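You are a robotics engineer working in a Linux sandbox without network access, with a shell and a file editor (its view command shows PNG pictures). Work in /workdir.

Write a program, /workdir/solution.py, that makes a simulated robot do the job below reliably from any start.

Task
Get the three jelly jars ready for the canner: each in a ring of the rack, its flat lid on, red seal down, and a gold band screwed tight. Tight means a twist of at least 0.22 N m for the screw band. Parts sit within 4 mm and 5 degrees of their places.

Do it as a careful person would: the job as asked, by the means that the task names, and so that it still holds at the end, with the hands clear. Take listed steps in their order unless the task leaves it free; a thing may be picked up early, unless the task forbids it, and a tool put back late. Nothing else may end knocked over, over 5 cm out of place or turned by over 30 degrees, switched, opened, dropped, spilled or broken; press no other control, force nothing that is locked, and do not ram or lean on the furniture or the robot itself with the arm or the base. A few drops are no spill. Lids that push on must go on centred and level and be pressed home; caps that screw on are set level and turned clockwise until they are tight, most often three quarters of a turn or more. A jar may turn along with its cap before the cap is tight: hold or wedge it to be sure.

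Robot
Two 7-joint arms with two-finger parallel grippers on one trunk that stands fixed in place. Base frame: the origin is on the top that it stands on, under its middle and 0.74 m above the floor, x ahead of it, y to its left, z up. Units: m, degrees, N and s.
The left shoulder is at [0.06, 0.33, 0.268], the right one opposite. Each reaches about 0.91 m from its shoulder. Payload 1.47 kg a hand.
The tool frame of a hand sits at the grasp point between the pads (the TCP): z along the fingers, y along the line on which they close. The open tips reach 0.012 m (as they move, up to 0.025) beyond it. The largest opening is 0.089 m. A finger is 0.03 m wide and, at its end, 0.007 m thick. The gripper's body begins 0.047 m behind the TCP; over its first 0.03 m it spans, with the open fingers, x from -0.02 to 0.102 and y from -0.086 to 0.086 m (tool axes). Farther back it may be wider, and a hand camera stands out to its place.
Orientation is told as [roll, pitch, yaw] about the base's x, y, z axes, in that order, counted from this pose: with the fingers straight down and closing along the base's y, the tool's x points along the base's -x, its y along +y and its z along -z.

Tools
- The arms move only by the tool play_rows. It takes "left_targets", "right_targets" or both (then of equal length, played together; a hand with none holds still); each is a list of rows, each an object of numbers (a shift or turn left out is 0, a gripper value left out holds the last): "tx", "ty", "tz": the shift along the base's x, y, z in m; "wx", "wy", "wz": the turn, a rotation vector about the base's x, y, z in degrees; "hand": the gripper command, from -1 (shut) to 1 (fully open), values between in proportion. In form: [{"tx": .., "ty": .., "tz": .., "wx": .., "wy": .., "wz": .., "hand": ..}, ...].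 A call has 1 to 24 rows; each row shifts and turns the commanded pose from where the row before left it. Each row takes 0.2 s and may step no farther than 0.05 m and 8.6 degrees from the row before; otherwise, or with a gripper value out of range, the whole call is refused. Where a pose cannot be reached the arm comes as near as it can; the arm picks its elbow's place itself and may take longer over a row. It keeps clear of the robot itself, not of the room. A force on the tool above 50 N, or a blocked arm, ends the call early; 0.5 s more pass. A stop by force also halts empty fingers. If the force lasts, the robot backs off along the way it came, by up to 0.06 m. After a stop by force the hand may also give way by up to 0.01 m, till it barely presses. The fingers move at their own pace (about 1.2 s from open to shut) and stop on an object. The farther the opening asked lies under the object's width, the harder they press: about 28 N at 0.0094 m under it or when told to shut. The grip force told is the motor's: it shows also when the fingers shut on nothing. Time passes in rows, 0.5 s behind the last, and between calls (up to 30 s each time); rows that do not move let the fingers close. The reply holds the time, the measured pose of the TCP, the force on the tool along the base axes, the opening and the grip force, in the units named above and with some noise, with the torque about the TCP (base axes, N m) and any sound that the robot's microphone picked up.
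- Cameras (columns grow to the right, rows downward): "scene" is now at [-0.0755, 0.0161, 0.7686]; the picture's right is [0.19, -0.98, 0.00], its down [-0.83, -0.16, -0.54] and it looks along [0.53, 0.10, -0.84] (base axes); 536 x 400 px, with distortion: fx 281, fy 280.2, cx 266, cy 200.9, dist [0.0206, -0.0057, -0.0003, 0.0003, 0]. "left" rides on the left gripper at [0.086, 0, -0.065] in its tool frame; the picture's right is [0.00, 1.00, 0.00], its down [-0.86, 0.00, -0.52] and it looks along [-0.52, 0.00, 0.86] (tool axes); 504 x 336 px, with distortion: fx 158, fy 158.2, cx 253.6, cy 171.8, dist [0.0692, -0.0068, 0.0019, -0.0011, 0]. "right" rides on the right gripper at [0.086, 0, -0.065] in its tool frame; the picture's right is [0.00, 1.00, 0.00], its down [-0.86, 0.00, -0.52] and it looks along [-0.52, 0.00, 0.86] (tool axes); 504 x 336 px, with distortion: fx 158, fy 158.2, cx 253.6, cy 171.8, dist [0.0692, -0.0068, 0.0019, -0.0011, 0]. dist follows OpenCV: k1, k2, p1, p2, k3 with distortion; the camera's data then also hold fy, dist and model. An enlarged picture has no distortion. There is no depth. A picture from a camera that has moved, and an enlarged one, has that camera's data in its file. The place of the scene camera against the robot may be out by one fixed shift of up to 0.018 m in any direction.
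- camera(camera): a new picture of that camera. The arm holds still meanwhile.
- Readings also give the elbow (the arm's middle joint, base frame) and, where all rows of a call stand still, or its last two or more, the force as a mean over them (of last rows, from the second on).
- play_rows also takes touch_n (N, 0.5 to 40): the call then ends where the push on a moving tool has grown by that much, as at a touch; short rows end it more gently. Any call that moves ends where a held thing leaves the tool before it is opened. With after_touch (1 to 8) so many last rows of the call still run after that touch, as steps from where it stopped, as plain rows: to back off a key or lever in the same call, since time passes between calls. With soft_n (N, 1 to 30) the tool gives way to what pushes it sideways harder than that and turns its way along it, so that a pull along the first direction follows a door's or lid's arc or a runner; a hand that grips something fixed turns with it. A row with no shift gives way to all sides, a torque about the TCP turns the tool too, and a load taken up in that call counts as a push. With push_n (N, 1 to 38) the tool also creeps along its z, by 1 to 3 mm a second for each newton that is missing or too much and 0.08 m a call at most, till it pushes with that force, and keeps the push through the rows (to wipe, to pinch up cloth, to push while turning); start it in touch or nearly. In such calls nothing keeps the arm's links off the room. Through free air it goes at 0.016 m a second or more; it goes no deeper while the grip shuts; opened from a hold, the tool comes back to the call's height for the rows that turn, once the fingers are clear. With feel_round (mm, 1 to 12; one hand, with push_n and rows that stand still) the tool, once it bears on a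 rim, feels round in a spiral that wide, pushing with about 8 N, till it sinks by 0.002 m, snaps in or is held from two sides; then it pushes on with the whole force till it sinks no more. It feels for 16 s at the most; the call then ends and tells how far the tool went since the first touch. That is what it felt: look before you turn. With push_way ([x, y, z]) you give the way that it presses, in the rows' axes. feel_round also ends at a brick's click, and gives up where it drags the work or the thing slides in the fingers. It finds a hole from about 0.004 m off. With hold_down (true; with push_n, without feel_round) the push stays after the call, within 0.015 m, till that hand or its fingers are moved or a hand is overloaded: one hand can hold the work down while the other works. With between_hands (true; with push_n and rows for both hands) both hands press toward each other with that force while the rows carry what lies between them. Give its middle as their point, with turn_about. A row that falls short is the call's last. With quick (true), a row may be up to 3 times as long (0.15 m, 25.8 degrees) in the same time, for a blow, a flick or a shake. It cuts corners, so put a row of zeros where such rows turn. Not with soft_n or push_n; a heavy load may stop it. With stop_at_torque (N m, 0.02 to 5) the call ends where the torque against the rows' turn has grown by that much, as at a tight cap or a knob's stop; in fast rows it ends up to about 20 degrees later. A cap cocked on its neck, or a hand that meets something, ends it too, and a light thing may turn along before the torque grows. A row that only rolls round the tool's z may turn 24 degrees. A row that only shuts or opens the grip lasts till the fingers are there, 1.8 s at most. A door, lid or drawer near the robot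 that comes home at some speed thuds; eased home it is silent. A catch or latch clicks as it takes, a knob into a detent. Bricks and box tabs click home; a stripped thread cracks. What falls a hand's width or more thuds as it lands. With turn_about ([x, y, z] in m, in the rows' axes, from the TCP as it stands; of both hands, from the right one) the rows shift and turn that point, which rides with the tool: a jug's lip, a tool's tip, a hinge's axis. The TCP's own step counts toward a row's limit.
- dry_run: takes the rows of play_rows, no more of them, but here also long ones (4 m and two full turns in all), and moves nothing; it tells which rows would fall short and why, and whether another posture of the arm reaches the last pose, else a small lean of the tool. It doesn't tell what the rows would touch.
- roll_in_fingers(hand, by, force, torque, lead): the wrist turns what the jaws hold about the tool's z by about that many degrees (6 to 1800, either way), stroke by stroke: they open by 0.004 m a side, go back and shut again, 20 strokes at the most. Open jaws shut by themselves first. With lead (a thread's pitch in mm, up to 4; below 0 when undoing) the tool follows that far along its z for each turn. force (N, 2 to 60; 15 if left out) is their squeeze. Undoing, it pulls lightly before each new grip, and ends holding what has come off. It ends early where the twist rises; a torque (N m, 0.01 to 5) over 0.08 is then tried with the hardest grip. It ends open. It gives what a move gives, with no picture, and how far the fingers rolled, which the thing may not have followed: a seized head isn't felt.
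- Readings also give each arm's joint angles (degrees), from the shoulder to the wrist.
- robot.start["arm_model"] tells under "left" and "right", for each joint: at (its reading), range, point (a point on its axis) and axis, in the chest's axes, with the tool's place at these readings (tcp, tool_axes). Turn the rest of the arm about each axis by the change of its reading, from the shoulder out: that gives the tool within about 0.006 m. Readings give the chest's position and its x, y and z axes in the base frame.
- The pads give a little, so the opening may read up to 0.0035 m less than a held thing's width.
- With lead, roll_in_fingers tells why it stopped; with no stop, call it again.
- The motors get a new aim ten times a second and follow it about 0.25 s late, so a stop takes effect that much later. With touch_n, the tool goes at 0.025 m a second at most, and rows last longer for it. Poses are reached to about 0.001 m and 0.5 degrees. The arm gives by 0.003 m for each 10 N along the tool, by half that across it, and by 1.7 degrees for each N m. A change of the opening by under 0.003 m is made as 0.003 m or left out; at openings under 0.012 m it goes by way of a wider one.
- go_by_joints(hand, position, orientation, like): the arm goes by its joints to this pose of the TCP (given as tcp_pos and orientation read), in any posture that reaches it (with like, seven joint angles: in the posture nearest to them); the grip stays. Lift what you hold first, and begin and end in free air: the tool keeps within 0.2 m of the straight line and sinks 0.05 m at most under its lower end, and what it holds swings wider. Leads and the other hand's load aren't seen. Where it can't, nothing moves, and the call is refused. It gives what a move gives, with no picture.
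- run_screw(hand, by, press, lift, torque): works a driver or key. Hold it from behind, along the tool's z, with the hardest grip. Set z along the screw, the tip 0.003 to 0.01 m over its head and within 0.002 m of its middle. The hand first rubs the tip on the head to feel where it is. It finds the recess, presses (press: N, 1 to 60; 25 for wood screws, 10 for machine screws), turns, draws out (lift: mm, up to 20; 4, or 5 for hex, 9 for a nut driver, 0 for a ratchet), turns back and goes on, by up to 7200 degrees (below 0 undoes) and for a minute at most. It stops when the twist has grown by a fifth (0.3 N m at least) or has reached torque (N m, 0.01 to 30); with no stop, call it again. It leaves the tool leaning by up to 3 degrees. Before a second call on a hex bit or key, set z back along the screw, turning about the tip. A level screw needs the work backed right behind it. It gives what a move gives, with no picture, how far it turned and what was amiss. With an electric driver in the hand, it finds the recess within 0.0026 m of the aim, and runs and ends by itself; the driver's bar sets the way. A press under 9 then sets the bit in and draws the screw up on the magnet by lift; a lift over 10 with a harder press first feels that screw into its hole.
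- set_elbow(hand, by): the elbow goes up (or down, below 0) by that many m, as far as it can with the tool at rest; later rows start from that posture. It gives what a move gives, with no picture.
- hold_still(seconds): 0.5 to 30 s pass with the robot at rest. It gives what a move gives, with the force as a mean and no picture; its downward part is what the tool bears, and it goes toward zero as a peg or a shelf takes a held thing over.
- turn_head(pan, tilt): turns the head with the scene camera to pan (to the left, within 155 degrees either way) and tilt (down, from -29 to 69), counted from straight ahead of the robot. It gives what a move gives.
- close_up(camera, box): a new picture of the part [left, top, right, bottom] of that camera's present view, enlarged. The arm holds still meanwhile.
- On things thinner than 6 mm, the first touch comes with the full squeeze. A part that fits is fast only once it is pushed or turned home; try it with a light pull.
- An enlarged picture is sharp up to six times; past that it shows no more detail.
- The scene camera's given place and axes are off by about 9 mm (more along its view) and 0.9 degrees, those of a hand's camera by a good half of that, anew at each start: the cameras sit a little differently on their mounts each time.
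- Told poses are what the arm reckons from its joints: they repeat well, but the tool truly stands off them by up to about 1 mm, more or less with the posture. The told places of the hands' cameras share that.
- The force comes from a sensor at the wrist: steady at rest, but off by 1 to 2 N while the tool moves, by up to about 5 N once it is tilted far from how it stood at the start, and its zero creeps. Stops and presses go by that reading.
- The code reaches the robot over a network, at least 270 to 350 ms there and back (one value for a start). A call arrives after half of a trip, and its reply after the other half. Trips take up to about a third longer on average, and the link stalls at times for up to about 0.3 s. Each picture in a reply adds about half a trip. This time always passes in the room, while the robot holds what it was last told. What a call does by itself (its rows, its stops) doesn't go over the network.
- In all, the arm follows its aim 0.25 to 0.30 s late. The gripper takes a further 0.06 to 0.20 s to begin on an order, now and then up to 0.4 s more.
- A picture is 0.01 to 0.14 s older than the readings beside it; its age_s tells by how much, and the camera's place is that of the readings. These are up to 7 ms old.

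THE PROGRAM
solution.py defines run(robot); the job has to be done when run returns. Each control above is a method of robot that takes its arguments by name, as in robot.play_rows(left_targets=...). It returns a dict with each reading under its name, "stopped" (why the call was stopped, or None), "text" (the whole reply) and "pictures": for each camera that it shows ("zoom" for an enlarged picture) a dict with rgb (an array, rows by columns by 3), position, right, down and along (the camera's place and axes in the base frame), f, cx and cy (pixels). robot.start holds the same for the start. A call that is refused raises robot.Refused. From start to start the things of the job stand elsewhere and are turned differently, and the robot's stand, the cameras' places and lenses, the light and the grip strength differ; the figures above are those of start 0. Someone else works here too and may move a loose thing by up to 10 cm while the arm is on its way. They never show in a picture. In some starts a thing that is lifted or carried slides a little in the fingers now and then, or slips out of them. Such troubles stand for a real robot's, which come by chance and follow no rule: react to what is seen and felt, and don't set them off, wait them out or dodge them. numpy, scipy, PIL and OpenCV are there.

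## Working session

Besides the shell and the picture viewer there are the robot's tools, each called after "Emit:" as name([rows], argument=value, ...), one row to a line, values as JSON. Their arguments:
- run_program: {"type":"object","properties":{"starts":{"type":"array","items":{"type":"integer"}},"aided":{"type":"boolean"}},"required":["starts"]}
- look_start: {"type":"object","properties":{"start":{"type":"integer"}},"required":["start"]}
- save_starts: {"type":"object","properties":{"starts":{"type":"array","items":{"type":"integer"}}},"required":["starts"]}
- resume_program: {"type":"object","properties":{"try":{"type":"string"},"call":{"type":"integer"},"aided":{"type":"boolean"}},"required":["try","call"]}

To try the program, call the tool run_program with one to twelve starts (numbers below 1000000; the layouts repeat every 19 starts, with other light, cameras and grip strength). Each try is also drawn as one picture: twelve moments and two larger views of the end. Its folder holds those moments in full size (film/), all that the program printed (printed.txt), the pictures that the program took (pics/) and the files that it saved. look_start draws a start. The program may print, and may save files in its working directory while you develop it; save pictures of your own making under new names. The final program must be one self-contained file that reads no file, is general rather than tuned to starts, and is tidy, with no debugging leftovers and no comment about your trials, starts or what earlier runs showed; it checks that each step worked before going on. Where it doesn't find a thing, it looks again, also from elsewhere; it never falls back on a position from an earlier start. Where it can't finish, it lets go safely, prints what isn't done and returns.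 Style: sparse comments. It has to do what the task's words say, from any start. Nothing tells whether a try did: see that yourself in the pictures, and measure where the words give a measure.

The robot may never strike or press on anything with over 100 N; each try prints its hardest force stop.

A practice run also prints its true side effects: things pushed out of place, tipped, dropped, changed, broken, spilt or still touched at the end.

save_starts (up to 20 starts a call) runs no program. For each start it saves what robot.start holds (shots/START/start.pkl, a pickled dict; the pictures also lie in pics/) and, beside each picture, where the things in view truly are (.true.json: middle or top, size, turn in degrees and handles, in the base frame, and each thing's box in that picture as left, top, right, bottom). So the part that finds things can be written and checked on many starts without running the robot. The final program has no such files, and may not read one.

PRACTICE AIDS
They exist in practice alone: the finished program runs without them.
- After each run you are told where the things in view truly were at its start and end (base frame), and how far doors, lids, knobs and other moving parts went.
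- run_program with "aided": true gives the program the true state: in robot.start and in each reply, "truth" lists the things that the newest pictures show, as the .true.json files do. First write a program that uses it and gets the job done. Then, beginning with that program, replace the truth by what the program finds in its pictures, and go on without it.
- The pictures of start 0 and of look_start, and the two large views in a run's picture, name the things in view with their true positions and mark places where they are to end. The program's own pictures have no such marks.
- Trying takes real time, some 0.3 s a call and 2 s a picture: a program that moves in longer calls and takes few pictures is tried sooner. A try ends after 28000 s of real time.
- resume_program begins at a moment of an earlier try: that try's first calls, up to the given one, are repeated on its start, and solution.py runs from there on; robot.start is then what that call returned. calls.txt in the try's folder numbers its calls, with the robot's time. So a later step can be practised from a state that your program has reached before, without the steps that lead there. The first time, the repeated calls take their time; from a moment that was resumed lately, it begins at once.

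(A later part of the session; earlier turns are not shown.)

```bash
cd /workdir; sed -n 1,420p src/d_job.py
```

```text
CRUISE = 0.16
MIDDLE = at_height(np.mean(WORK_AREA, axis=0), BOARD_TOP)
LID_FOOT, LOOSE_BAND_FOOT, SEATED_BAND_FOOT = JAR_TOP - 0.002, JAR_TOP - 0.0065, JAR_TOP - 0.0115
FOOT_IN_RACK = {JAR: PLATE_TOP, LID: LID_FOOT, BAND: LOOSE_BAND_FOOT}
STACK = [None, JAR, LID, BAND]
TIGHT = 0.33
GIVE = 0.00025
MOST_FAILURES = 6


def below(kind):
    return STACK[STACK.index(kind) - 1]


def hand_outline(opening):
    """Points on the fingers, the gripper's body, its camera and the wrist, in the tool frame."""
    tip, half = tip_reach(opening), opening / 2
    finger = [(x, y, z) for x in (-0.015, 0, 0.015)
              for y, z in ((half, tip), (half + 0.007, tip), (half + 0.014, tip - 0.012), (half + 0.016, -0.02))]
    side = finger + [(0, 0.08, -0.04), (-0.03, 0.052, -0.045), (0.03, 0.052, -0.045),
                     (0.07, 0.015, -0.05), (0.105, 0.015, -0.05), (-0.058, 0.018, -0.075)]
    side += [(x, 0.04, z) for x in (-0.055, 0.055) for z in (-0.13, -0.2, -0.28)]
    return np.vstack([side, np.multiply(side, (1, -1, 1))])


def off_path(point, start, end):
    way = (end - start)[:2]
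    return apart(point, start + np.clip((point - start)[:2] @ way / (way @ way + 1e-12), 0, 1) * (end - start))


@dataclass
class Seat:
    """A ring of the rack with what is known of the jar in it."""
    number: int
    done: Kind = None
    jar_offset: np.ndarray = field(default_factory=lambda: np.zeros(3))
    lid_offset: np.ndarray = field(default_factory=lambda: np.zeros(3))
    threaded: bool = False
    tight: bool = False
    failures: int = 0

    def has(self, kind):
        return STACK.index(self.done) >= STACK.index(kind)


class Job:
    def __init__(self, robot):
        self.robot = robot
        self.arms = self.left, self.right = Arm(robot, 'left'), Arm(robot, 'right')
        self.head_picture, self.scene_error = robot.start['pictures']['scene'], np.zeros(6)
        self.rack = self.board = None
        self.seats = [Seat(number) for number in range(3)]
        self.seat = self.seats[0]
        self.loose, self.pegs, self.missed = [], [], []
        self.retries = 0

    # Looking

    def scene(self, centre, radius):
        box = View(self.head_picture, self.scene_error).box_round(centre, radius)
        return View(self.robot.close_up(camera='scene', box=box)['pictures']['zoom'], self.scene_error)

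    def park(self, *arms):
        for arm in sorted(arms or self.arms, key=lambda arm: -arm.pose.p[2]):
            aside = Pose(np.array([0.38, 0.40 * arm.side, 0.26]), 90 * arm.side)
            if norm(arm.pose.p - aside.p) > 0.01:
                arm.swing(aside)

    def views_from_head(self):
        """Pictures that cover the table, each with the point at its middle."""
        self.park()
        for aside in (0, 0.275, -0.275):
            centre = MIDDLE + aside * heading(90)
            yield self.scene(centre, 0.22), centre

    def views_from_hands(self):
        for ahead, aside, yaw in ((-0.04, 0.0, 120), (0.06, 0.05, 180), (0.0, 0.25, 150), (-0.12, 0.1, 120)):
            for arm in self.arms:
                centre = MIDDLE + [ahead, aside * arm.side, 0]
                arm.swing(arm.camera_over(centre, 0.24, yaw * arm.side).shifted(-0.05 * heading(yaw * arm.side)))
                view = arm.look(centre, 0.17)
                self.park()
                yield view, centre

    def find_rack(self):
        angle = self.rack.angle if self.rack else 0
        for view, centre in chain(self.views_from_head(), self.views_from_hands()):
            with suppress(Trouble):
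                rack = match_holes(view, Rack(at_height(centre, PLATE_TOP), angle), reach=0.16)[0]
                if not any(seat.done for seat in self.seats):
                    view = self.scene(rack.centre, 0.12)
                    rack = face_the_rings(view, match_holes(view, rack)[0])
                self.rack = Rack(rack.centre, angle + wrap(rack.angle - angle, 120))
                return
        raise Trouble('the rack is not in view')

    def get_bearings(self):
        """Finds the rack and the board, and trues up all three cameras on the rack's holes."""
        self.find_rack()
        for arm in self.arms:
            views = []
            for yaw, ahead, aside in ((50, 0.02, 0.03), (120, 0.0, -0.03), (190, 0.045, -0.02), (260, 0.03, 0.02)):
                yaw = (yaw + 10 * (self.retries % 3)) * arm.side
                place = self.rack.centre + ahead * heading(yaw) + aside * arm.side * heading(yaw + 90)
                arm.swing(Pose(at_height(place, 0.19), yaw))
                views.append(arm.look(self.rack.centre, 0.125))
            arm.camera_error, self.rack = fit_camera(views, self.rack)
            self.park()
        self.scene_error = fit_camera([self.scene(self.rack.centre, 0.12)], self.rack, rack_known=True)[0]
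        self.board = find_board(self.scene(MIDDLE, 0.36), self.rack)

    def place_of(self, seat):
        return self.rack.seat(seat.number)

    def axis_of(self, seat):
        return self.place_of(seat) + seat.jar_offset

    def loose_parts(self, view):
        """The parts in a picture of the table, less those that belong to the jars in the rack."""
        def on_a_jar(part):
            pixel = view.project(part.above(part.kind.edges[0][1])[None])
            sighted = view.on_plane(pixel, JAR_TOP - 0.009 * (part.kind is JAR))[0]
            return any(seat.done and apart(sighted, self.place_of(seat)) < 0.02 for seat in self.seats)
        return [part for kind in STACK[1:] for part in scan(view, kind) if not on_a_jar(part)]

    def note_loose(self, parts):
        self.loose = [part for kind in STACK[1:] for part in best_of([p for p in parts if p.kind is kind], 3, 0.04)]
        self.pegs = self.pegs or [part.foot for part in self.loose if part.kind is LID]

    def survey(self):
        self.note_loose([part for view, _ in self.views_from_head() for part in self.loose_parts(view)])

    def look_around(self, kind):
        """Searches with the hands' cameras until a loose part of a kind is known."""
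        views = self.views_from_hands()
        while not any(part.kind is kind for part in self.loose) and (seen := next(views, None)):
            self.note_loose(self.loose + self.loose_parts(seen[0]))

    def find_toppled(self):
        """A jar that shows only as a red patch, with its pose from several sides, or None."""
        upright = [part for part in self.loose if part.kind is JAR and not self.misses(part)]
        upright += [Part(JAR, self.axis_of(seat)) for seat in self.seats if seat.done]
        for view, _ in self.views_from_head():
            if (patch := red_patch(view, upright)) is not None:
                break
        else:
            return None
        place = view.on_plane(patch, BOARD_TOP + JAR.radius).mean(0)
        arm, views = self.arm_for(place), [self.scene(place, 0.1)]
        for yaw in (50, 150, 250):
            arm.swing(Pose(at_height(place, 0.19), (yaw + 15 * (self.retries % 3)) * arm.side))
            views.append(arm.look(place, 0.09))
        sights = [(view, patch) for view in views if (patch := red_patch(view, upright, place)) is not None]
        jar = fit_toppled(sights) if len(sights) > 2 else None
        return jar if jar and jar.match > 0.6 else None

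    def locate(self, view, guesses, reach, earlier=(), rise=0.003, tilt=3.0):
        """The best fit near some guesses, or None."""
        fits = [refine([*earlier, view], part, rise, 0 if part.kind is JAR else tilt)
                for part in search(view, guesses, disc_of_shifts(reach, 0.001))]
        return max((fit for fit in fits if fit.is_in(view, *earlier)), key=lambda fit: fit.match, default=None)

    def inspect(self, arm, seat):
        """The topmost part at a seat, or None, as seen from straight above and at a slant."""
        place = self.place_of(seat)
        way = bearing(self.rack.centre - place) + 60 * self.retries
        yaw = 155 * arm.side + wrap(way - 155 * arm.side, 180)
        arm.swing(arm.camera_over(place, 0.19, yaw).shifted(-0.015 * heading(yaw)))
        above = arm.look(at_height((3 * place + self.rack.centre) / 4, JAR_TOP), 0.07)
        try:
            self.rack = match_holes(above, self.rack, reach=0.012)[0]
        except Trouble:
            self.find_rack()
            raise Trouble('the rack was not where it had been') from None
        place = self.place_of(seat)
        guesses = [Part(kind, at_height(place, z)) for kind, z in
                   ((BAND, SEATED_BAND_FOOT + 0.002), (LID, LID_FOOT), (JAR, PLATE_TOP)) if seat.has(below(kind))]
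        top = next(filter(None, (self.locate(above, [guess], 0.012) for guess in guesses)), None)
        if top is None:
            return None
        arm.reach(Pose(at_height(place, CRUISE), yaw), within=0.005)
        return self.locate(arm.look(at_height(place, JAR_TOP), 0.05), [top], 0.003, [above], rise=0.01, tilt=10)

    def in_hand(self, arm, kind):
        """Where a part lies in the fingers. A band shows all of its pose; the others show how far they slid down."""
        axes = arm.pose.axes
        guess = Part(kind, arm.pose.p + kind.hold * axes[:, 2], arm.pose.lean)
        view = arm.look(guess.above(kind.edges[0][1]), 0.05)
        if kind is BAND:
            guesses = [Part(kind, guess.foot, guess.lean + tip * axes[:, 1]) for tip in (0, -12, 12)]
            shifts, freedom = disc_of_shifts(0.008, 0.0008, axes[:, 0], axes[:, 2]), dict(tilt=10)
        else:
            guesses, shifts, freedom = [guess], np.outer(np.arange(-0.003, 0.015, 0.0005), axes[:, 2]), dict(shift=0.0002)
        fits = [refine([view], part, rise=0.01, **freedom) for part in search(view, guesses, shifts)]
        return max((fit for fit in fits if fit.match > 0.55), key=lambda fit: fit.match, default=guess)

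    # Planning

    def clearance(self, points, target):
        """How far points of a hand stay from everything but the thing at the target; height counts double."""
        things = [(part.foot, part.kind.radius, part.foot[2] + part.kind.height) for part in self.loose]
        things += [(peg, 0.012, PEG_TOP) for peg in self.pegs]
        things += [(self.place_of(seat), WIRE_RADIUS, JAR_TOP + 0.01) for seat in self.seats if seat.done]
        things = [thing for thing in things if apart(thing[0], target) > 0.02]
        things += [(self.place_of(seat), WIRE_RADIUS + 0.004, WIRE_TOP) for seat in self.seats]
        if apart(target, self.rack.centre) > PLATE_RADIUS:
            things.append((self.rack.centre, PLATE_RADIUS, PLATE_TOP))
        gaps = [np.maximum(norm(points[:, :2] - centre[:2], axis=1) - radius, 2 * (points[:, 2] - top)).min()
                for centre, radius, top in things]
        if points[:, 2].min() < BOARD_TOP - 0.002:
            gaps.append(np.maximum(self.board.outside(points), 2 * (points[:, 2] - BOARD_TOP)).min())
        # The leaflet leans back from just behind the board's near edge.
        leaflet = self.board.centre[0] - abs(self.board.sides[:, 0]) @ self.board.half - 0.012
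        return min(*gaps, (points[:, 0] - leaflet + 0.73 * points[:, 2]).min())

    def pose_for(self, arm, part, opening, like):
        """The upright pose that holds a part with the most room round the hand."""
        place = part.above(part.kind.height / 2) + (part.kind.hold - part.kind.height / 2) * UP
        if part.kind is LID and abs(part.foot[2] - PEG_TOP) > 0.004:
            place[2] += 0.002
        yaws = np.arange(arm.yaw_range[0], arm.yaw_range[1] + 1, 5.0)
        if norm(part.lean) > 7:
            place[2] = max(place[2] - 0.003, BOARD_TOP + part.kind.hold)
            yaws = yaws[abs(wrap(yaws + 90 - bearing(part.lean), 180)) < 8]

        def room(pose):
            gap = self.clearance(place + hand_outline(opening) @ pose.axes.T, place)
            return min(gap, 0.025) - 2e-5 * abs(pose.yaw - like)

        for pose in sorted((Pose(place, yaw) for yaw in yaws), key=room, reverse=True)[:12]:
            if arm.can_take(pose):
                return pose
        raise Trouble(f'a {part.kind.name} is out of reach')

    def free_spot(self, near):
        """A place on the board with room for a part and the fingers."""
        grid = plane_grid(*WORK_AREA, BOARD_TOP, 0.01).reshape(-1, 3)
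        things = [(part.foot, part.kind.radius) for part in self.loose] + [(peg, 0.012) for peg in self.pegs]
        gaps = [norm((grid - centre)[:, :2], axis=1) - radius for centre, radius in things + [(self.rack.centre, PLATE_RADIUS)]]
        room = np.min([*gaps, 0.015 - self.board.outside(grid), grid[:, 0] - self.board.centre[0] + 0.14], axis=0)
        return grid[np.argmax(np.minimum(room, 0.06) - 0.05 * norm(grid - near, axis=1))]

    def arm_for(self, place):
        return self.left if place[1] > self.rack.centre[1] - 0.02 else self.right

    def in_the_way(self, start, end):
        jars = [part.foot for part in self.loose if part.kind is JAR] + [self.place_of(s) for s in self.seats if s.done]
        return any(apart(jar, start) > 0.02 and off_path(jar, start, end) < min(0.07, apart(jar, start) - 0.001) for jar in jars)

    def misses(self, part):
        return sum(apart(part.foot, spot) < 0.02 for spot in self.missed)

    def next_pair(self, kind, seats):
        """The seat to serve next and the loose part to take there. Jars go to the far rings first."""
        parts = [part for part in self.loose if part.kind is kind]
        if not parts:
            return seats[self.retries % len(seats)], None
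        middle = np.mean([part.foot for part in parts], axis=0)
        seat = max(seats, key=lambda seat: apart(self.place_of(seat), middle)
                   + any(apart(self.place_of(seat), part.foot) < 0.03 for part in parts))
        place = self.place_of(seat)

        def cost(part):
            return apart(part.foot, place) + (kind is JAR and self.in_the_way(part.foot, place)) + 2 * self.misses(part)

        return seat, min(parts, key=cost)

    # Handling

    def fetch(self, arm, part, guesses):
        """Looks at a part from two heights and closes the fingers on it. Tells where it lay."""
        kind, views = part.kind, []
        grasp = self.pose_for(arm, part, kind.approach, (150, 230, 70)[self.retries % 3] * arm.side)
        self.loose = [other for other in self.loose if other is not part]
        arm.swing(grasp)
        for height, reach, freedom in ((CRUISE, 0.035, {}), (0, 0.004, dict(rise=0.01, tilt=20))):
            height = max(height, part.foot[2] + kind.height + 0.04)
            arm.reach(grasp.raised_to(height), opening=kind.approach, within=0.002)
            view = arm.look(part.above(kind.edges[0][1]), kind.radius + reach + 0.02)
            part = self.locate(view, guesses, reach, views, **freedom)
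            if part is None:
                self.missed.append(guesses[0].foot)
                raise Trouble(f'a {kind.name} is no longer where it was seen')
            grasp, guesses, views = self.pose_for(arm, part, kind.approach, grasp.yaw), [part], [view]
        if abs(grasp.yaw - arm.pose.yaw) > 2 or apart(grasp.p, arm.pose.p) > 0.001:
            arm.reach(grasp.raised_to(arm.pose.p[2]))
        if not arm.move(grasp, step=0.01, touch_n=4):
            if arm.pose.p[2] > grasp.p[2] + 0.003:
                raise Trouble(f'the fingers met something beside a {kind.name}')
            arm.reach(arm.pose.shifted(0.0015 * UP), within=0.002)
        arm.grip(kind.squeeze)
        if not arm.holds(kind):
            raise Trouble(f'the fingers missed a {kind.name}')
        arm.carrying = kind
        return part

    def carry(self, arm, kind, goal, over):
        """Takes the held part up to a height and over a goal, and tells where it is then."""
        pose = self.pose_for(arm, Part(kind, goal), kind.release, arm.pose.yaw)
        arm.travel(Pose(at_height(pose.p, over + kind.hold), pose.yaw), over + kind.hold, step=0.02)
        if not arm.holds(kind):
            raise Trouble(f'a {kind.name} slipped out of the fingers')
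        return self.in_hand(arm, kind)

    @staticmethod
    def lower(arm, part, to):
        """Lowers the held part until it touches, a little past a height at most; tells how far above it that was."""
        hanging = arm.pose.p[2] - part.foot[2]
        if arm.move(Pose(at_height(arm.pose.p, to + hanging - 0.008), arm.pose.yaw, arm.pose.lean),
                    step=0.003, touch_n=4 if part.kind is JAR else 2):
            raise Trouble(f'nothing took the weight of a {part.kind.name}')
        return arm.pose.p[2] - hanging - to

    @staticmethod
    def let_go(arm, kind):
        arm.grip(kind.release)
        arm.carrying = None
        arm.reach(arm.pose.raised_to(CRUISE), within=0.005)

    def set_down(self, arm, kind):
        """Puts the held part on a free place of the board."""
        spot = self.free_spot(arm.pose.p)
        crowded = self.in_the_way(arm.pose.p, spot) or apart(arm.pose.p, self.rack.centre) < PLATE_RADIUS + 0.03
        held = self.carry(arm, kind, spot, JAR_TOP + 0.014 if crowded else PEG_TOP + 0.025)
        self.lower(arm, held, BOARD_TOP)
        self.let_go(arm, kind)
        return Part(kind, spot)

    def deliver(self, arm, kind, goal):
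        """Sets the held part in its place. It is let go only once it has sunk to where it belongs."""
        low_way = kind is JAR and not self.in_the_way(arm.pose.p, goal)
        held = self.carry(arm, kind, goal, WIRE_TOP + 0.019 if low_way else JAR_TOP + 0.014)
        allowed = {JAR: 0.012, LID: 0.007, BAND: 0.004}[kind]
        for nudge in [np.zeros(3)] * 2 + [0.0015 * heading(angle) for angle in (0, 120, 240, 60, 180, 300)]:
            lean = arm.pose.lean - held.lean * (norm(held.lean) > 2)
            swung = turn(lean - arm.pose.lean) @ (held.foot - arm.pose.p)
            hover = Pose(at_height(goal + nudge - swung, arm.pose.p[2]), arm.pose.yaw, lean)
            if norm(hover.p - arm.pose.p) > 0.0008 or norm(lean - arm.pose.lean) > 1:
                arm.reach(hover)
            if self.lower(arm, Part(kind, arm.pose.p + swung), goal[2]) < allowed:
                return self.let_go(arm, kind)
            arm.reach(arm.pose.shifted(0.008 * UP), within=0.002)
            held = self.in_hand(arm, kind)
        raise Trouble(f'a {kind.name} does not go into its place')

    def roomiest(self, choices, opening):
        """The (arm, pose) with the most room round a leaning hand, among those within reach."""
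        def room(choice):
            pose = choice[1]
            points = pose.p + hand_outline(opening) @ pose.axes.T
            over_board = 4 * (points[:, 2].min() - min(BOARD_TOP, pose.p[2] - JAR.radius - 0.003))
            return min(self.clearance(points, pose.p), over_board, 0.025)

        for arm, pose in sorted(choices, key=lambda choice: -round(room(choice), 3)):
            if room((arm, pose)) > -0.003 and arm.can_take(pose):
                return arm, pose
        raise Trouble('there is no room to stand a jar up')

    def stand_up(self, jar):
        """Takes a toppled jar at a slant, turns it upright in the air and sets it on the board."""
        hold = 0.05
        self.loose = [part for part in self.loose if part.kind is not JAR or not self.misses(part)]
        place, near = jar.above(hold) + 0.003 * UP, self.arm_for(jar.foot)
        grasps = [(arm, Pose(place, yaw, share * jar.lean))
                  for arm in sorted(self.arms, key=lambda arm: arm is not near) for share in (0.55, 0.5, 0.6, 0.4, 0.33)
                  for yaw in bearing(jar.lean) + 90 + 180 * np.arange(-3, 3) if 0 < yaw * arm.side < 300]
        arm, grasp = self.roomiest(grasps, OPEN)
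        spot = self.free_spot(place)
        level = Pose(spot + hold * UP, grasp.yaw, grasp.lean - jar.lean)
        turns = [angle for angle in sorted(range(-180, 181, 20), key=abs) if 0 < (grasp.yaw + angle) * arm.side < 300]
        goal = self.roomiest([(arm, level.turned(angle, spot)) for angle in turns], JAR.release)[1]
        self.park(*(other for other in self.arms if other is not arm))
        arm.close_in(grasp, OPEN)
        arm.grip(JAR.squeeze)
        if not arm.holds(JAR):
            raise Trouble('the fingers missed a jar')
        arm.carrying = JAR
        arm.travel(goal.raised_to(0.1), 0.17, step=0.02, twist=6, within=0.002)
        self.lower(arm, Part(JAR, arm.pose.p - (hold - 0.004) * UP), BOARD_TOP)
        arm.back_off()

    def recover(self):
        """Sets down whatever is still held and gets both hands clear."""
        for arm in self.arms:
            if arm.carrying and arm.holds(arm.carrying):
                with suppress(Trouble):
                    self.set_down(arm, arm.carrying)
            if arm.carrying and arm.pinching:
                lowest = Pose(at_height(arm.pose.p, BOARD_TOP + 0.012), arm.pose.yaw, arm.pose.lean)
                arm.move(lowest, step=0.01, touch_n=3)
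        for arm in sorted(self.arms, key=lambda arm: norm(arm.pose.lean)):
            arm.back_off()

    # The steps of the job

    def sits_right(self, seat, top):
        """Whether the topmost part at a seat is in its place; notes where the jar's axis is."""
        if top.kind is LID and seat.done is JAR:
            seat.lid_offset = at_height(top.foot - self.place_of(seat) - seat.jar_offset, 0)
        elif top.kind is not BAND or norm(top.lean) < 5:
            seat.jar_offset = at_height(top.foot - self.place_of(seat) - seat.lid_offset * (top.kind is LID), 0)
        if top.kind is JAR:
            return norm(seat.jar_offset) < 0.004 and abs(top.foot[2] - PLATE_TOP) < 0.005
        if top.kind is LID:
            return norm(seat.lid_offset) < 0.002 and norm(top.lean) < 3 and top.foot[2] < LID_FOOT + 0.002
        return norm(seat.jar_offset) < 0.005 and norm(top.lean) < 5 and top.foot[2] < LOOSE_BAND_FOOT + 0.003

    def check(self, arm, seat):
        """Looks at a seat, notes how far its jar has come and tells what is on top, in its place or not."""
        top = self.inspect(arm, seat)
        if top is None and seat.done:
            raise Trouble('the top of a jar cannot be made out')
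        if seat.threaded and not (top.kind is BAND and self.sits_right(seat, top)):
            raise Trouble('a band does not sit right on its thread')
        if top:
            seat.done = top.kind if self.sits_right(seat, top) else below(top.kind)
        return top

    def serve(self, kind, seat, part):
        """Brings a loose part to a seat; one that lies askew there is taken up and set anew."""
```

```bash
cd /workdir; sed -n 420,560p src/d_job.py; cat src/b_rack.py
```

```text
        """Brings a loose part to a seat; one that lies askew there is taken up and set anew."""
        arm = self.arm_for(part.foot if part else self.place_of(seat))
        top = self.check(arm, seat)
        for _ in range(3):
            if seat.done is not below(kind):
                break
            if top and top.kind is kind:
                part = self.fetch(arm, top, [top])
            elif part is None:
                raise Trouble(f'no loose {kind.name} can be found')
            else:
                levels = [BOARD_TOP, 0] + [PEG_TOP] * (kind is LID)
                part = self.fetch(arm, part, resting_poses(kind, part.foot, levels))
            if kind is BAND and norm(part.lean) > 4:
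                part = self.set_down(arm, kind)
                self.fetch(arm, part, [part])
            aim = {JAR: self.place_of(seat), LID: self.axis_of(seat), BAND: self.axis_of(seat) + 0.7 * seat.lid_offset}[kind]
            self.deliver(arm, kind, at_height(aim, FOOT_IN_RACK[kind]))
            top, part = self.check(arm, seat), None
        if not seat.has(kind):
            raise Trouble(f'a {kind.name} is not in its place')
        if kind is BAND:
            self.run_down(arm, seat)

    def run_down(self, arm, seat):
        """Turns a band clockwise under a light push until it has sunk onto the lid."""
        low, high = arm.yaw_range
        for stroke in range(6):
            guess = Part(BAND, at_height(self.axis_of(seat), LOOSE_BAND_FOOT - 0.002))
            above = Pose(at_height(guess.foot, 0.15), high)
            arm.swing(above, over=0.165)
            arm.reach(above, opening=BAND.release, within=0.002)
            band = self.locate(arm.look(guess.above(BAND.height), 0.05), [guess], 0.005, rise=0.005)
            if band is None or norm(band.lean) > 5:
                raise Trouble('a band does not lie level on its jar')
            seat.jar_offset = at_height(band.foot - self.place_of(seat), 0)
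            if stroke >= 2 and band.foot[2] < SEATED_BAND_FOOT + 0.0015:
                return
            grasp = Pose(band.foot + BAND.hold * UP, high)
            if not arm.move(grasp.raised_to(0.14), grasp, step=0.01, touch_n=4):
                raise Trouble('the fingers met something beside a band')
            unloaded = arm.force
            arm.grip(BAND.squeeze)
            seat.threaded = True
            for yaw in high - (high - low) * np.array([0.05, 0.25, 0.5, 0.75, 1]):
                give = at_height(arm.force - unloaded, 0) * GIVE
                arm.move(Pose(arm.pose.p + give, yaw), twist=15, push_n=7)
            self.let_go(arm, BAND)
        raise Trouble('a band does not run down its thread')

    def tighten(self, seat):
        """One hand holds the jar from its side while the other, leaning away from it, turns the band tight."""
        outward = bearing(self.place_of(seat) - self.rack.centre)
        holder, turner = self.arms if 5 < outward < 165 else self.arms[::-1]
        way = wrap(outward + np.clip(wrap(90 * holder.side - outward), -65, 65))
        self.park(turner)
        band = self.check(holder, seat)
        if seat.done is not BAND:
            raise Trouble('a band is not in its place')
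        if band.foot[2] > SEATED_BAND_FOOT + 0.0015 or self.retries:
            self.run_down(holder, seat)
        axis, across = self.axis_of(seat), heading(way + 90)

        def leaning(tips, yaw, lean):
            pose = Pose(tips, yaw, lean * across)
            return pose.shifted(-tip_reach(2 * JAR.radius) * pose.axes[:, 2])

        def twist():
            return turner.torque[2] + np.cross(turner.pose.p - axis, turner.force)[2]

        holder.close_in(leaning(at_height(axis, 0.063) - 0.003 * heading(way), way + 180 * holder.side, 55), 0.074)
        holder.grip(0)
        if not holder.holds(JAR):
            raise Trouble('the fingers missed a jar')
        first = leaning(at_height(axis, JAR_TOP - 0.007), way + 180 * holder.side + 360 * turner.side, -30).turned(10, axis)
        turner.close_in(first, 0.070)
        for _ in range(10):
            unloaded = twist()
            turner.grip(0)
            peak = 0
            while turner.holds(BAND) and turner.pose.yaw > first.yaw - 20 and peak < TIGHT:
                if not turner.move(turner.pose.turned(-1.5, axis)):
                    raise Trouble(f'the turning hand was stopped: {turner.stopped}')
                peak = max(peak, twist() - unloaded)
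            turner.grip(0.070)
            if peak > 0.85 * TIGHT:
                break
            turner.reach(first, within=0.002)
        turner.back_off()
        holder.back_off()
        self.park()
        if peak <= 0.85 * TIGHT:
            raise Trouble('a band does not get tight')
        self.check(holder, seat)
        seat.tight = True

    def step(self, seats):
        """Does the next thing: all jars first, then all lids, then all bands, then the tightening."""
        self.seat = seats[0]
        if self.board is None:
            self.get_bearings()
        for kind in STACK[1:]:
            lacking = [seat for seat in seats if not seat.has(kind)]
            if lacking:
                self.survey()
                if kind is JAR and self.retries and (jar := self.find_toppled()):
                    return self.stand_up(jar)
                self.look_around(kind)
                self.seat, part = self.next_pair(kind, lacking)
                return self.serve(kind, self.seat, part)
        self.tighten(self.seat)

    def work(self):
        while seats := [seat for seat in self.seats if not seat.tight and seat.failures < MOST_FAILURES]:
            try:
                self.step(seats)
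                self.retries = 0
            except (Trouble, self.robot.Refused) as trouble:
                print(f'Setback: {trouble}.')
                self.retries += 1
                self.seat.failures += 1
                self.recover()
        with suppress(Trouble):
            self.park()

    def left_to_do(self):
        for seat in self.seats:
            if not seat.has(BAND):
                lacking = ', '.join(kind.name for kind in STACK[1:] if not seat.has(kind))
                yield f'ring {seat.number + 1} still needs: {lacking}'
            elif not seat.tight:
                yield f'the band in ring {seat.number + 1} may not be tight'


def run(robot):
    job = Job(robot)
    job.work()
    undone = '; '.join(job.left_to_do())
    print(f'Not done: {undone}.' if undone else 'All three jars are in the rack with their lids on and their bands tight.')
@dataclass
class Rack:
    centre: np.ndarray
    angle: float

    def holes(self):
        rings = [0.018 * k * heading(self.angle + 30 + 60 * j / k) for k in range(1, 5) for j in range(6 * k)]
        return self.centre + np.array(rings)

    def seat(self, number):
        return self.centre + SEAT_OFFSET * heading(self.angle + 120 * number)


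def dark_spots(view, centre, reach):
    """Where holes of the rack's size lie on the plane of its plate."""
    step = 0.0004
    grid = plane_grid(centre - reach, centre + reach, PLATE_TOP, step)
    grey = cv2.GaussianBlur(view.sample(grid).mean(-1), (0, 0), 0.8)
    around = cv2.morphologyEx(grey, cv2.MORPH_CLOSE, cv2.getStructuringElement(cv2.MORPH_ELLIPSE, (27, 27)))
    dark = (grey < 0.68 * around) & view.shows(grid)
    spots = []
    for contour in cv2.findContours(dark.astype(np.uint8), cv2.RETR_LIST, cv2.CHAIN_APPROX_NONE)[0]:
        m = cv2.moments(contour)
        if 13e-6 < m['m00'] * step ** 2 < 60e-6:
            spread = np.linalg.eigvalsh([[m['mu20'], m['mu11']], [m['mu11'], m['mu02']]]) / m['m00']
            if spread[0] > 0.75 * spread[1] and m['m00'] > 0.97 * 4 * np.pi * np.sqrt(spread.prod()):
                spots.append(grid[0, 0] + step * np.array([m['m01'], m['m10'], 0]) / m['m00'])
    return np.reshape(spots, (-1, 3))


def match_holes(view, guess, reach=0.03):
    """The rack whose holes fit a picture, with the numbers and pixels of the holes that were seen."""
    spots = dark_spots(view, guess.centre, PLATE_RADIUS + reach)
    if len(spots) < 8:
        raise Trouble('the rack is not in view')
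    seen, holes = ((points - guess.centre) @ [1, 1j, 0] for points in (spots, guess.holes()))

    def vote(factor):
        shifts = (seen[:, None] - factor * holes).ravel()
        shifts = np.append(shifts[abs(shifts) < reach], 0)
        flat = np.c_[shifts.real, shifts.imag]
        counts = cKDTree(flat).query_ball_point(flat, 0.002, return_length=True)
        return counts.max(), factor, shifts[counts.argmax()]

    def settle(_, factor, shift):
        for limit in (0.003, 0.002, 0.0015):
            gaps = abs(seen[:, None] - shift - factor * holes)
            near = gaps.min(1) < limit
            if near.sum() > 3:
                factor, shift = np.polyfit(holes[gaps.argmin(1)[near]], seen[near], 1)
        return near.sum(), factor, shift, gaps.argmin(1)[near], spots[near]

    factors = np.outer([1, 0.96, 1.04], np.exp(1j * np.radians(np.arange(-30, 30, 2)))).ravel()
    votes = sorted(map(vote, factors), key=lambda vote: -vote[0])[:8]
    count, factor, shift, numbers, matched = max((settle(*vote) for vote in votes), key=lambda fit: fit[0])
    if count < max(8, 0.6 * np.sum(abs(seen - shift) < PLATE_RADIUS)):
        raise Trouble('the rack is not in view')
    rack = Rack(guess.centre + [shift.real, shift.imag, 0], guess.angle + np.angle(factor, deg=True))
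    return rack, numbers, view.project(matched)


def fit_camera(views, guess, rack_known=False):
    """The error of a camera's mount and the place of the rack, from pictures of the rack."""
    matches = [match_holes(view, guess) for view in views]

    def rack_of(x):
        return guess if rack_known else Rack(guess.centre + [x[6], x[7], 0], guess.angle + np.degrees(x[8]))

    def miss(x):
        holes = rack_of(x).holes()
        gaps = [View(view.picture, x[:6]).on_plane(pixels, PLATE_TOP) - holes[numbers]
                for view, (_, numbers, pixels) in zip(views, matches)]
        return np.r_[np.vstack(gaps)[:, :2].ravel() / 0.0003, x[:6] / 0.01, x[6:]]

    fit = least_squares(miss, np.zeros(9), loss='soft_l1', x_scale=0.01)
    if np.median(abs(fit.fun)) > 2:
        raise Trouble('the pictures of the rack do not agree')
    return fit.x[:6], rack_of(fit.x)


def face_the_rings(view, rack):
    """The holes repeat every 60 degrees; this picks the turn at which the seats lie in the wire rings."""
    def rings_seen(option):
        rings = [Part(WIRE, at_height(option.seat(number), WIRE_TOP - 0.0015)) for number in range(3)]
        return sum(search(view, [ring], disc_of_shifts(0.003, 0.001))[0].match for ring in rings)
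    return max((rack, Rack(rack.centre, rack.angle + 60)), key=rings_seen)


@dataclass
class Board:
    centre: np.ndarray
    sides: np.ndarray
    half: np.ndarray

    def outside(self, points):
        """How far points lie beyond the board's edge; negative on the board."""
        return (abs((points[..., :2] - self.centre) @ self.sides.T) - self.half).max(-1)


def find_board(view, rack):
    """The slate round the rack, with its frame."""
    step, frame = 0.002, 0.008
    grid = plane_grid(*WORK_AREA, BOARD_TOP, step)
    colours = cv2.GaussianBlur(view.sample(grid), (0, 0), 0.7) + 1
    round_rack = abs(norm(grid - rack.centre, axis=-1) - PLATE_RADIUS - 0.018) < 0.008
    ratio = colours / np.median(colours[round_rack], axis=0)
    slate = (np.ptp(ratio, axis=-1) < 0.22 * ratio.mean(-1)) & (ratio.mean(-1) > 0.55) & (ratio.mean(-1) < 1.45)
    slate = cv2.morphologyEx(slate.astype(np.uint8), cv2.MORPH_OPEN, np.ones((7, 7)))
    labels = cv2.connectedComponents(slate)[1]
    kept = np.flatnonzero(np.bincount(labels[round_rack])[1:] > 20) + 1
    if not len(kept):
        raise Trouble('the board is not in view')
    centre, size, angle = cv2.minAreaRect(grid[np.isin(labels, kept)][:, :2].astype(np.float32))
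    return Board(np.array(centre), np.array([heading(angle)[:2], heading(angle + 90)[:2]]), np.array(size) / 2 + frame)
```

```bash
cd /workdir; cat src/z_dbg.py src/z_stop.py src/y_stop.py src/z_drop.py; cat resume.py tr.sh show.py vis.py
```

```text
import pickle as _pickle, sys as _sys, traceback as _tb
def _fmt(v):
    if isinstance(v, Part): return f"<{v.kind.name} {(v.foot*1000).round(1).tolist()} lean{v.lean[:2].round(1).tolist()} m{v.match:.2f}>"
    if isinstance(v, Pose): return f"<pose {(v.p*1000).round(1).tolist()} yaw{v.yaw:.0f} lean{v.lean[:2].round().tolist()}>"
    if isinstance(v, (list, tuple)): return '[' + ' '.join(map(_fmt, v)) + ']'
    if isinstance(v, (Arm, Kind)): return v.name
    if isinstance(v, Seat): return f"seat{v.number}"
    if isinstance(v, np.ndarray): return str(v.round(4).tolist())
    if isinstance(v, float): return f"{v:.4f}"
    if isinstance(v, View): return 'view'
    return str(v)
class _Spy:
    def __init__(s, robot):
        s._r = robot; s.start = robot.start; s.Refused = robot.Refused; s.n = 0; s.log = []; s.truth = robot.start.get('truth', []); s.state = {}
        s.trace = open('trace.txt', 'w')
    def note(s, *a):
        print('   #', *a, file=s.trace, flush=True)
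    def __getattr__(s, name):
        f = getattr(s._r, name)
        def call(**kw):
            who = []; fr = _sys._getframe(1)
            while fr and fr.f_code.co_name != 'work':
                if not fr.f_code.co_name.startswith(('_w', '<')): who.append(fr.f_code.co_name)
                fr = fr.f_back
            r = f(**kw); s.n += 1
            s.truth = r.get('truth', s.truth)
            if 'left_tcp_pos' in r: s.state = {k: v for k, v in r.items() if k not in ('pictures', 'text', 'truth')}
            e = dict(n=s.n, name=name, who=who[:5], kw={k: v for k, v in kw.items() if 'targets' not in k}, state=s.state, truth=s.truth)
            for k, p in r.get('pictures', {}).items():
                e.setdefault('pics', {})[k] = {a: b for a, b in p.items() if a != 'rgb'}
            if 'camera' in kw and JOB: e['error'] = JOB[0].scene_error if kw['camera'] == 'scene' else getattr(JOB[0], kw['camera']).camera_error
            s.log.append(e)
            h = kw.get('hand') or ('left' if 'left_targets' in kw else 'right' if 'right_targets' in kw else None)
            line = f"{s.n} {name} {'<'.join(who[:4])} {e['kw'] if name not in ('go_by_joints', 'close_up') else ''}"
            if h:
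                extra = [l for l in r['text'].split('\n') if not l.startswith(('left_', 'right_', 'chest', 'head', 'clock', 'stopped')) and 'allow a turn' not in l]
                line += f" t{r['clock']} {h[0]} {r[h+'_tcp_pos']} {r[h+'_orientation']} F{r[h+'_force']} T{r[h+'_wrist_torque']} w{r[h+'_grip_width']} g{r[h+'_gripper_force']} q{[round(v) for v in r[h+'_joint angles']]} {(r['stopped'] or '')[:90]} {extra or ''}"
                near = [t for t in s.truth if t['name'] in ('jelly jar', 'flat lid', 'screw band') and apart(t['centre'], r[h+'_tcp_pos']) < 0.03]
                if near: line += '\n        ' + ' | '.join(f"{t['name'].split()[1]} {t['centre']} y{t['yaw']} t{t['tilt']}" for t in near)
            print(line, file=s.trace, flush=True)
            return r
        return call
JOB = []
def _watch(name, show=None):
    f = Job.__dict__[name]; static = isinstance(f, staticmethod); f = f.__func__ if static else f
    def _w(*a, **k):
        if not static and not JOB: JOB.append(a[0])
        try:
            r = f(*a, **k)
        except Trouble as e:
            SPY.note(name, 'TROUBLE', e); raise
        SPY.note(name, *[_fmt(v) for v in a[1 - static:] if isinstance(v, (Arm, Kind, Seat))], '->', _fmt(show(a[0]) if show else r))
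        return r
    setattr(Job, name, staticmethod(_w) if static else _w)
for _n in ('park', 'locate', 'inspect', 'in_hand', 'pose_for', 'lower', 'check', 'sits_right', 'next_pair', 'fetch', 'deliver', 'set_down', 'run_down', 'tighten', 'recover', 'serve', 'find_toppled', 'roomiest', 'stand_up'):
    _watch(_n)
_watch('note_loose', lambda j: j.loose)
_watch('get_bearings', lambda j: [j.rack.centre, j.rack.angle, j.board.centre, j.board.half, j.scene_error, j.left.camera_error, j.right.camera_error])
def _plain(v):
    if isinstance(v, Kind): return ('K', v.name)
    if isinstance(v, (Part, Seat, Rack, Board, Pose)): return ('O', type(v).__name__, {k: _plain(x) for k, x in v.__dict__.items()})
    if isinstance(v, list): return [_plain(x) for x in v]
    if isinstance(v, dict): return {k: (('Z', x.shape) if k == 'rgb' else _plain(x)) for k, x in v.items()}
    return v
def _rich(v):
    if isinstance(v, tuple) and v and isinstance(v[0], str):
        if v[0] == 'K': return {k.name: k for k in STACK[1:]}[v[1]]
        if v[0] == 'Z': return np.zeros(v[1], np.uint8)
        o = object.__new__(globals()[v[1]]); o.__dict__.update({k: _rich(x) for k, x in v[2].items()}); return o
    if isinstance(v, list): return [_rich(x) for x in v]
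    if isinstance(v, dict): return {k: _rich(x) for k, x in v.items()}
    return v
STATES = {}
_step = Job.step
def _wstep(self, seats):
    STATES[SPY.n] = [_plain({k: v for k, v in o.__dict__.items() if k not in ('robot', 'arms', 'left', 'right', 'seat')}) for o in (self, *self.arms)]
    SPY.note('STEP at call', SPY.n, [(s.done and s.done.name, s.tight) for s in self.seats])
    return _step(self, seats)
Job.step = _wstep
if 'RESUME' in globals():
    def _init(self, robot):
        import base64
        n, (j, l, r) = _pickle.loads(base64.b64decode(RESUME)); SPY.n = n
        self.__dict__.update(_rich(j)); self.robot = robot
        self.arms = self.left, self.right = object.__new__(Arm), object.__new__(Arm)
        for a, d in zip(self.arms, (l, r)): a.__dict__.update(_rich(d)); a.robot = robot
    Job.__init__ = _init
_run = run
def run(robot):
    global SPY
    SPY = _Spy(robot)
    try:
        _run(SPY)
    except Exception:
        _tb.print_exc(); print(_tb.format_exc()[-600:])
    finally:
        _pickle.dump(SPY.log, open('log.pkl', 'wb')); _pickle.dump(STATES, open('states.pkl', 'wb'))
_step2 = Job.step
def _stopper(self, seats):
    if all(s.has(STOP_AT) for s in self.seats): raise KeyboardInterrupt
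    return _step2(self, seats)
Job.step = _stopper
_run2 = run
def run(robot):
    with suppress(KeyboardInterrupt): _run2(robot)
STOP_AT = JAR; DROP = ('jar',); SHARE = (0.05, 0.55); LEAN = (28, 42); SEED = 0
_carry = Job.carry
_drops = {}
def _dropper(self, arm, kind, goal, over):
    import random
    if 'rng' not in _drops: _drops['rng'] = random.Random(int(abs(self.scene_error[0]) * 1e7) + SEED)
    rng = _drops['rng']; key = (kind.name, self.seat.number)
    if kind.name in DROP and key not in _drops and apart(goal, self.rack.centre) < 0.07:
        _drops[key] = 1
        share = rng.uniform(*SHARE)
        p = at_height(arm.pose.p + share * (goal - arm.pose.p), over + kind.hold)
        near = apart(p, self.rack.centre) < 0.12
        yaw = rng.uniform(*arm.yaw_range)
        lean = (rng.uniform(0, 8) if near else rng.uniform(*LEAN)) * heading(yaw + rng.choice((90, -90)))
        pose = Pose(p, yaw, lean)
        if not arm.can_take(pose) or self.clearance(p + hand_outline(0.075) @ pose.axes.T, p) < 0.005: pose = Pose(p, arm.pose.yaw)
        arm.travel(pose, p[2], step=0.02, within=0.003)
        arm.grip(0.075); arm.read(self.robot.hold_still(seconds=2))
        arm.move(arm.pose.raised_to(0.19))
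        self.park(); self.scene(MIDDLE, 0.36)
        t = [t for t in SPY.truth if kind.name in t['name'] and apart(t['centre'], p) < 0.4]
        t = min(t, key=lambda t: apart(t['centre'], p) - (t['tilt'] > 3)) if t else None
        print('drop', kind.name, p[:2].round(3), '->', t and (t['centre'], t['tilt']), 'call', SPY.n)
        self.seat.failures -= 1
        raise Trouble('x')
    return _carry(self, arm, kind, goal, over)
Job.carry = _dropper
import sys,pickle,base64
r,n=sys.argv[1],int(sys.argv[2]); S=pickle.load(open(r+'/states.pkl','rb'))
open('src/y_res.py','w').write("RESUME = %r\n"%base64.b64encode(pickle.dumps((n,S[n]))))
#!/bin/bash
# tr.sh run from to : trace lines, compact
sed -n "$2,$3p" $1/trace.txt | grep -v "# pose_for\|# park" | sed 's/ q\[[^]]*\]//; s/play_rows //; s/<serve.*{/ {/; s/<step//; s/, /,/g' | cut -c1-${4:-230}
import sys
from vis import *
r=sys.argv[1]; D=load(r); ims=[];lab=[]
a=[int(x) for x in sys.argv[2:]]
for e in D:
    if (a[0]<=e['n']<=a[1] if len(a)==2 else e['n'] in a): ims.append(pic(e)['rgb']); lab.append(f"{e['n']} {e['tag']}")
sheet(ims,cols=min(4,len(ims)),scale=0.9 if len(ims)>3 else 1.25,labels=lab)
import glob
for f in ['src/a_core.py']+sorted(glob.glob('src/[bc]_*.py')): exec(compile(open(f).read(),f,'exec'))
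from data import *
RUNS=['runs/011_start0']+['runs/016_start%d'%k for k in (1,2,3,9,14,18)]
np.set_printoptions(suppress=True,linewidth=200,precision=4)
CAMS=pickle.load(open('cams.pkl','rb'))
TN={'jelly jar':'jar','flat lid':'lid','screw band':'band'}
HT={'jar':.08,'lid':.004,'band':.015}
def view_of(e): return View(pic(e),CAMS[e['run'],e['cam']] if e['cam']!='scene' else np.zeros(6))
def tcp(e): return np.array(e['state'][e['cam']+'_tcp_pos'])
def tool(e): return Rotation.from_euler('xyz',e['state'][e['cam']+'_orientation'],degrees=True).as_matrix()@FINGERS_DOWN
def subject(e):
    v=view_of(e); mid=np.array(v.rgb.shape[1::-1])/2
    T=[t for t in e['truth'] if t['name'] in TN]
    t=min(T,key=lambda t:apart(t['centre'],tcp(e))+0.1*abs(t['centre'][2]-tcp(e)[2]+0.02))
    return TN[t['name']],t
KN={'jar':JAR,'lid':LID,'band':BAND}
def draw(v,parts,cols=((0,255,0),(255,0,255),(0,255,255))):
    im=v.rgb.copy()
    for p,c in zip(parts,cols):
        s,px,n=p.outline(v)
        for q in px: cv2.circle(im,(int(round(q[0]*8)),int(round(q[1]*8))),8,c,-1,cv2.LINE_AA,3)
    return im
def grid(reach,step,e1=(1,0,0),e2=(0,1,0)):
    g=np.arange(-reach,reach+1e-9,step); a,b=np.meshgrid(g,g); m=np.hypot(a,b)<=reach*1.05
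    return a[m][:,None]*np.array(e1)+b[m][:,None]*np.array(e2)
def vw(e): return View(pic(e),e.get('error',np.zeros(6)))
def true_rack(e):
    t=[t for t in e['truth'] if t['name']=='canning rack']
    return Rack(at_height(t[0]['centre'],PLATE_TOP),t[0]['yaw']-30) if t else None
```

```bash
cd /workdir; cat runs/024_start17/printed.txt | head -30; grep -n "STEP" runs/024_start17/trace.txt | head -20; cat data.py
```

```text
drop jar [ 0.406 -0.13 ] -> ([0.405, -0.094, 0.052], 0) call 42
Setback: x.
Setback: a jar is no longer where it was seen.
Setback: there is no room to stand a jar up.
Setback: there is no room to stand a jar up.
Setback: there is no room to stand a jar up.
drop jar [ 0.354 -0.183] -> ([0.374, -0.2, 0.041], 90) call 145
Setback: x.
Setback: there is no room to stand a jar up.
Setback: a jar is no longer where it was seen.
Setback: there is no room to stand a jar up.
Setback: there is no room to stand a jar up.
Setback: there is no room to stand a jar up.
Setback: there is no room to stand a jar up.
Setback: there is no room to stand a jar up.
Setback: there is no room to stand a jar up.
Setback: there is no room to stand a jar up.
Setback: there is no room to stand a jar up.
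Not done: ring 1 still needs: jar, lid, band; ring 2 still needs: lid, band.
1:   # STEP at call 0 [(None, False), (None, False), (None, False)]
70:   # STEP at call 42 [(None, False), (None, False), (None, False)]
104:   # STEP at call 56 [(None, False), (None, False), (None, False)]
129:   # STEP at call 69 [(None, False), (None, False), (None, False)]
152:   # STEP at call 81 [(None, False), (None, False), (None, False)]
175:   # STEP at call 93 [(None, False), (None, False), (None, False)]
245:   # STEP at call 124 [(None, False), ('jar', False), (None, False)]
293:   # STEP at call 145 [(None, False), ('jar', False), (None, False)]
315:   # STEP at call 156 [(None, False), ('jar', False), (None, False)]
349:   # STEP at call 173 [(None, False), ('jar', False), (None, False)]
373:   # STEP at call 186 [(None, False), ('jar', False), (None, False)]
396:   # STEP at call 198 [(None, False), ('jar', False), (None, False)]
419:   # STEP at call 210 [(None, False), ('jar', False), (None, False)]
442:   # STEP at call 222 [(None, False), ('jar', False), (None, False)]
465:   # STEP at call 234 [(None, False), ('jar', False), (None, False)]
488:   # STEP at call 246 [(None, False), ('jar', False), (None, False)]
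511:   # STEP at call 258 [(None, False), ('jar', False), (None, False)]
534:   # STEP at call 270 [(None, False), ('jar', False), (None, False)]
604:   # STEP at call 301 [(None, False), ('jar', False), ('jar', False)]
671:   # STEP at call 328 [(None, False), ('jar', False), ('lid', False)]
import pickle,glob,os,numpy as np
from PIL import Image
def load(run):
    out=[]; files=sorted(glob.glob(run+'/pics/*_zoom.png'),key=lambda f:int(os.path.basename(f).split('_')[0]))
    for e in pickle.load(open(run+'/log.pkl','rb')):
        if 'zoom' in e.get('pics',{}):
            e=dict(e); e['file']=files[len(out)]; e['run']=run; e['tag']='<'.join(w for w in e['who'][1:] if w not in('look','work','run'))
            e['cam']=e['kw']['camera']; out.append(e)
    return out
def pic(e):
    p=dict(e['pics']['zoom']); p['rgb']=np.array(Image.open(e['file']).convert('RGB')); return p
def sheet(ims,out='pics/a.png',cols=4,scale=1.0,labels=None):
    from PIL import ImageDraw
    ims=[Image.fromarray(np.clip(i,0,255).astype(np.uint8)).convert('RGB') if isinstance(i,np.ndarray) else i for i in ims]
    ims=[im.resize((int(im.width*scale),int(im.height*scale)),Image.LANCZOS) for im in ims]
    W=max(i.width for i in ims);H=max(i.height for i in ims); rows=(len(ims)+cols-1)//cols
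    M=Image.new('RGB',(W*cols,H*rows))
    for k,im in enumerate(ims):
        M.paste(im,((k%cols)*W,(k//cols)*H))
        if labels: ImageDraw.Draw(M).text(((k%cols)*W+3,(k//cols)*H+3),str(labels[k]),fill=(0,255,0))
    M.save(out)
```

```bash
cd /workdir; ./tr.sh runs/024_start17 70 128 200; python3 show.py runs/024_start17 48 56
```

```text
   # STEP at call 42 [(None,False),(None,False),(None,False)]
43 close_up scene<views_from_head<survey 
44 close_up scene<views_from_head<survey 
45 close_up scene<views_from_head<survey 
   # note_loose -> [<jar [516.0,-191.5,12.0] lean[0.0,0.0] m0.98> <jar [356.5,-262.5,12.0] lean[0.0,0.0] m0.96> <jar [406.0,-95.5,12.0] lean[0.0,0.0] m0.94> <lid [486.0,174.0,28.0] lean[0.0,0.0] m0.99
46 close_up scene<views_from_head<find_toppled 
47 close_up scene<views_from_head<find_toppled 
48 close_up scene<views_from_head<find_toppled 
   # find_toppled -> None
   # next_pair jar -> [seat1 <jar [406.0,-95.5,12.0] lean[0.0,0.0] m0.94>]
49 go_by_joints swing<inspect<check<serve  t86.7 r [0.3918,0.1317,0.1901] [-0.1,0.0,120.0] F[-0.2,0.0,0.1] T[0.02,-0.04,0.0] w0.0748 g0.1  
50 close_up look<inspect<check<serve 
   # locate -> None
   # inspect right seat1 -> None
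   # check right seat1 -> None
51 go_by_joints swing<fetch<serve  t89.3 r [0.4061,-0.0956,0.19] [-0.2,-0.1,90.1] F[-0.1,0.1,0.2] T[-0.01,-0.02,0.0] w0.0748 g0.1  
        jar [0.405,-0.094,0.052] y-142.0 t0
52 move<reach<fetch {} t90.8 r [0.4061,-0.0957,0.1601] [0.2,0.2,90.0] F[0.0,0.1,0.4] T[0.0,0.01,0.01] w0.0796 g0.1  
        jar [0.405,-0.094,0.052] y-142.0 t0
53 close_up look<fetch<serve 
   # locate -> <jar [405.7,-95.0,12.6] lean[0.0,0.0] m0.83>
54 move<reach<fetch {} t92.9 r [0.4053,-0.0948,0.1321] [0.1,0.0,90.0] F[-0.3,0.0,-0.3] T[0.0,-0.04,0.0] w0.08 g0.0  
        jar [0.405,-0.094,0.052] y-142.0 t0
55 close_up look<fetch<serve 
   # locate -> None
   # fetch TROUBLE a jar is no longer where it was seen
   # serve TROUBLE a jar is no longer where it was seen
56 move<back_off<recover {} t95.2 r [0.4059,-0.094,0.1603] [0.0,0.0,90.0] F[0.2,0.4,-0.3] T[-0.06,0.02,0.0] w0.0796 g0.0  
        jar [0.405,-0.094,0.052] y-142.0 t0
   # recover -> None
   # STEP at call 56 [(None,False),(None,False),(None,False)]
57 move<reach<swing<park {} t96.8 r [0.4053,-0.0946,0.1908] [0.0,0.0,90.0] F[0.3,-0.3,0.1] T[0.06,0.05,-0.01] w0.08 g0.1  
        jar [0.405,-0.094,0.052] y-142.0 t0
58 go_by_joints swing<park<views_from_head<survey  t101.8 r [0.3801,-0.3995,0.2604] [0.1,-0.2,-89.9] F[0.2,-0.1,-0.1] T[0.02,0.04,-0.01] w0.0796 g0.0  
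59 close_up scene<views_from_head<survey 
60 close_up scene<views_from_head<survey 
61 close_up scene<views_from_head<survey 
   # note_loose -> [<jar [516.0,-191.5,12.0] lean[0.0,0.0] m0.98> <jar [356.5,-262.5,12.0] lean[0.0,0.0] m0.96> <jar [406.0,-95.5,12.0] lean[0.0,0.0] m0.94> <lid [486.0,174.0,28.0] lean[0.0,0.0] m0.99
62 close_up scene<views_from_head<find_toppled 
63 close_up scene<find_toppled<_stopper 
64 go_by_joints swing<find_toppled<_stopper  t107.8 r [0.4198,-0.1009,0.1901] [0.0,-0.1,-79.8] F[-0.1,0.4,-0.2] T[-0.05,-0.02,0.0] w0.08 g0.1  
        jar [0.405,-0.094,0.052] y-142.0 t0
65 close_up look<find_toppled<_stopper 
66 go_by_joints swing<find_toppled<_stopper  t112.3 r [0.4195,-0.0994,0.1893] [-0.1,-0.1,179.9] F[-0.3,-0.2,0.0] T[0.04,-0.05,-0.01] w0.0796 g0.0  
        jar [0.405,-0.094,0.052] y-142.0 t0
67 close_up look<find_toppled<_stopper 
68 go_by_joints swing<find_toppled<_stopper  t115.9 r [0.4189,-0.0995,0.1895] [-0.2,-0.2,80.1] F[-0.2,-0.1,0.1] T[0.03,-0.02,0.0] w0.08 g0.0  
        jar [0.405,-0.094,0.052] y-142.0 t0
69 close_up look<find_toppled<_stopper 
   # find_toppled -> <jar [405.5,-95.1,90.6] lean[85.7,157.2] m0.61>
   # roomiest TROUBLE there is no room to stand a jar up
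   # stand_up TROUBLE there is no room to stand a jar up
   # recover -> None
```

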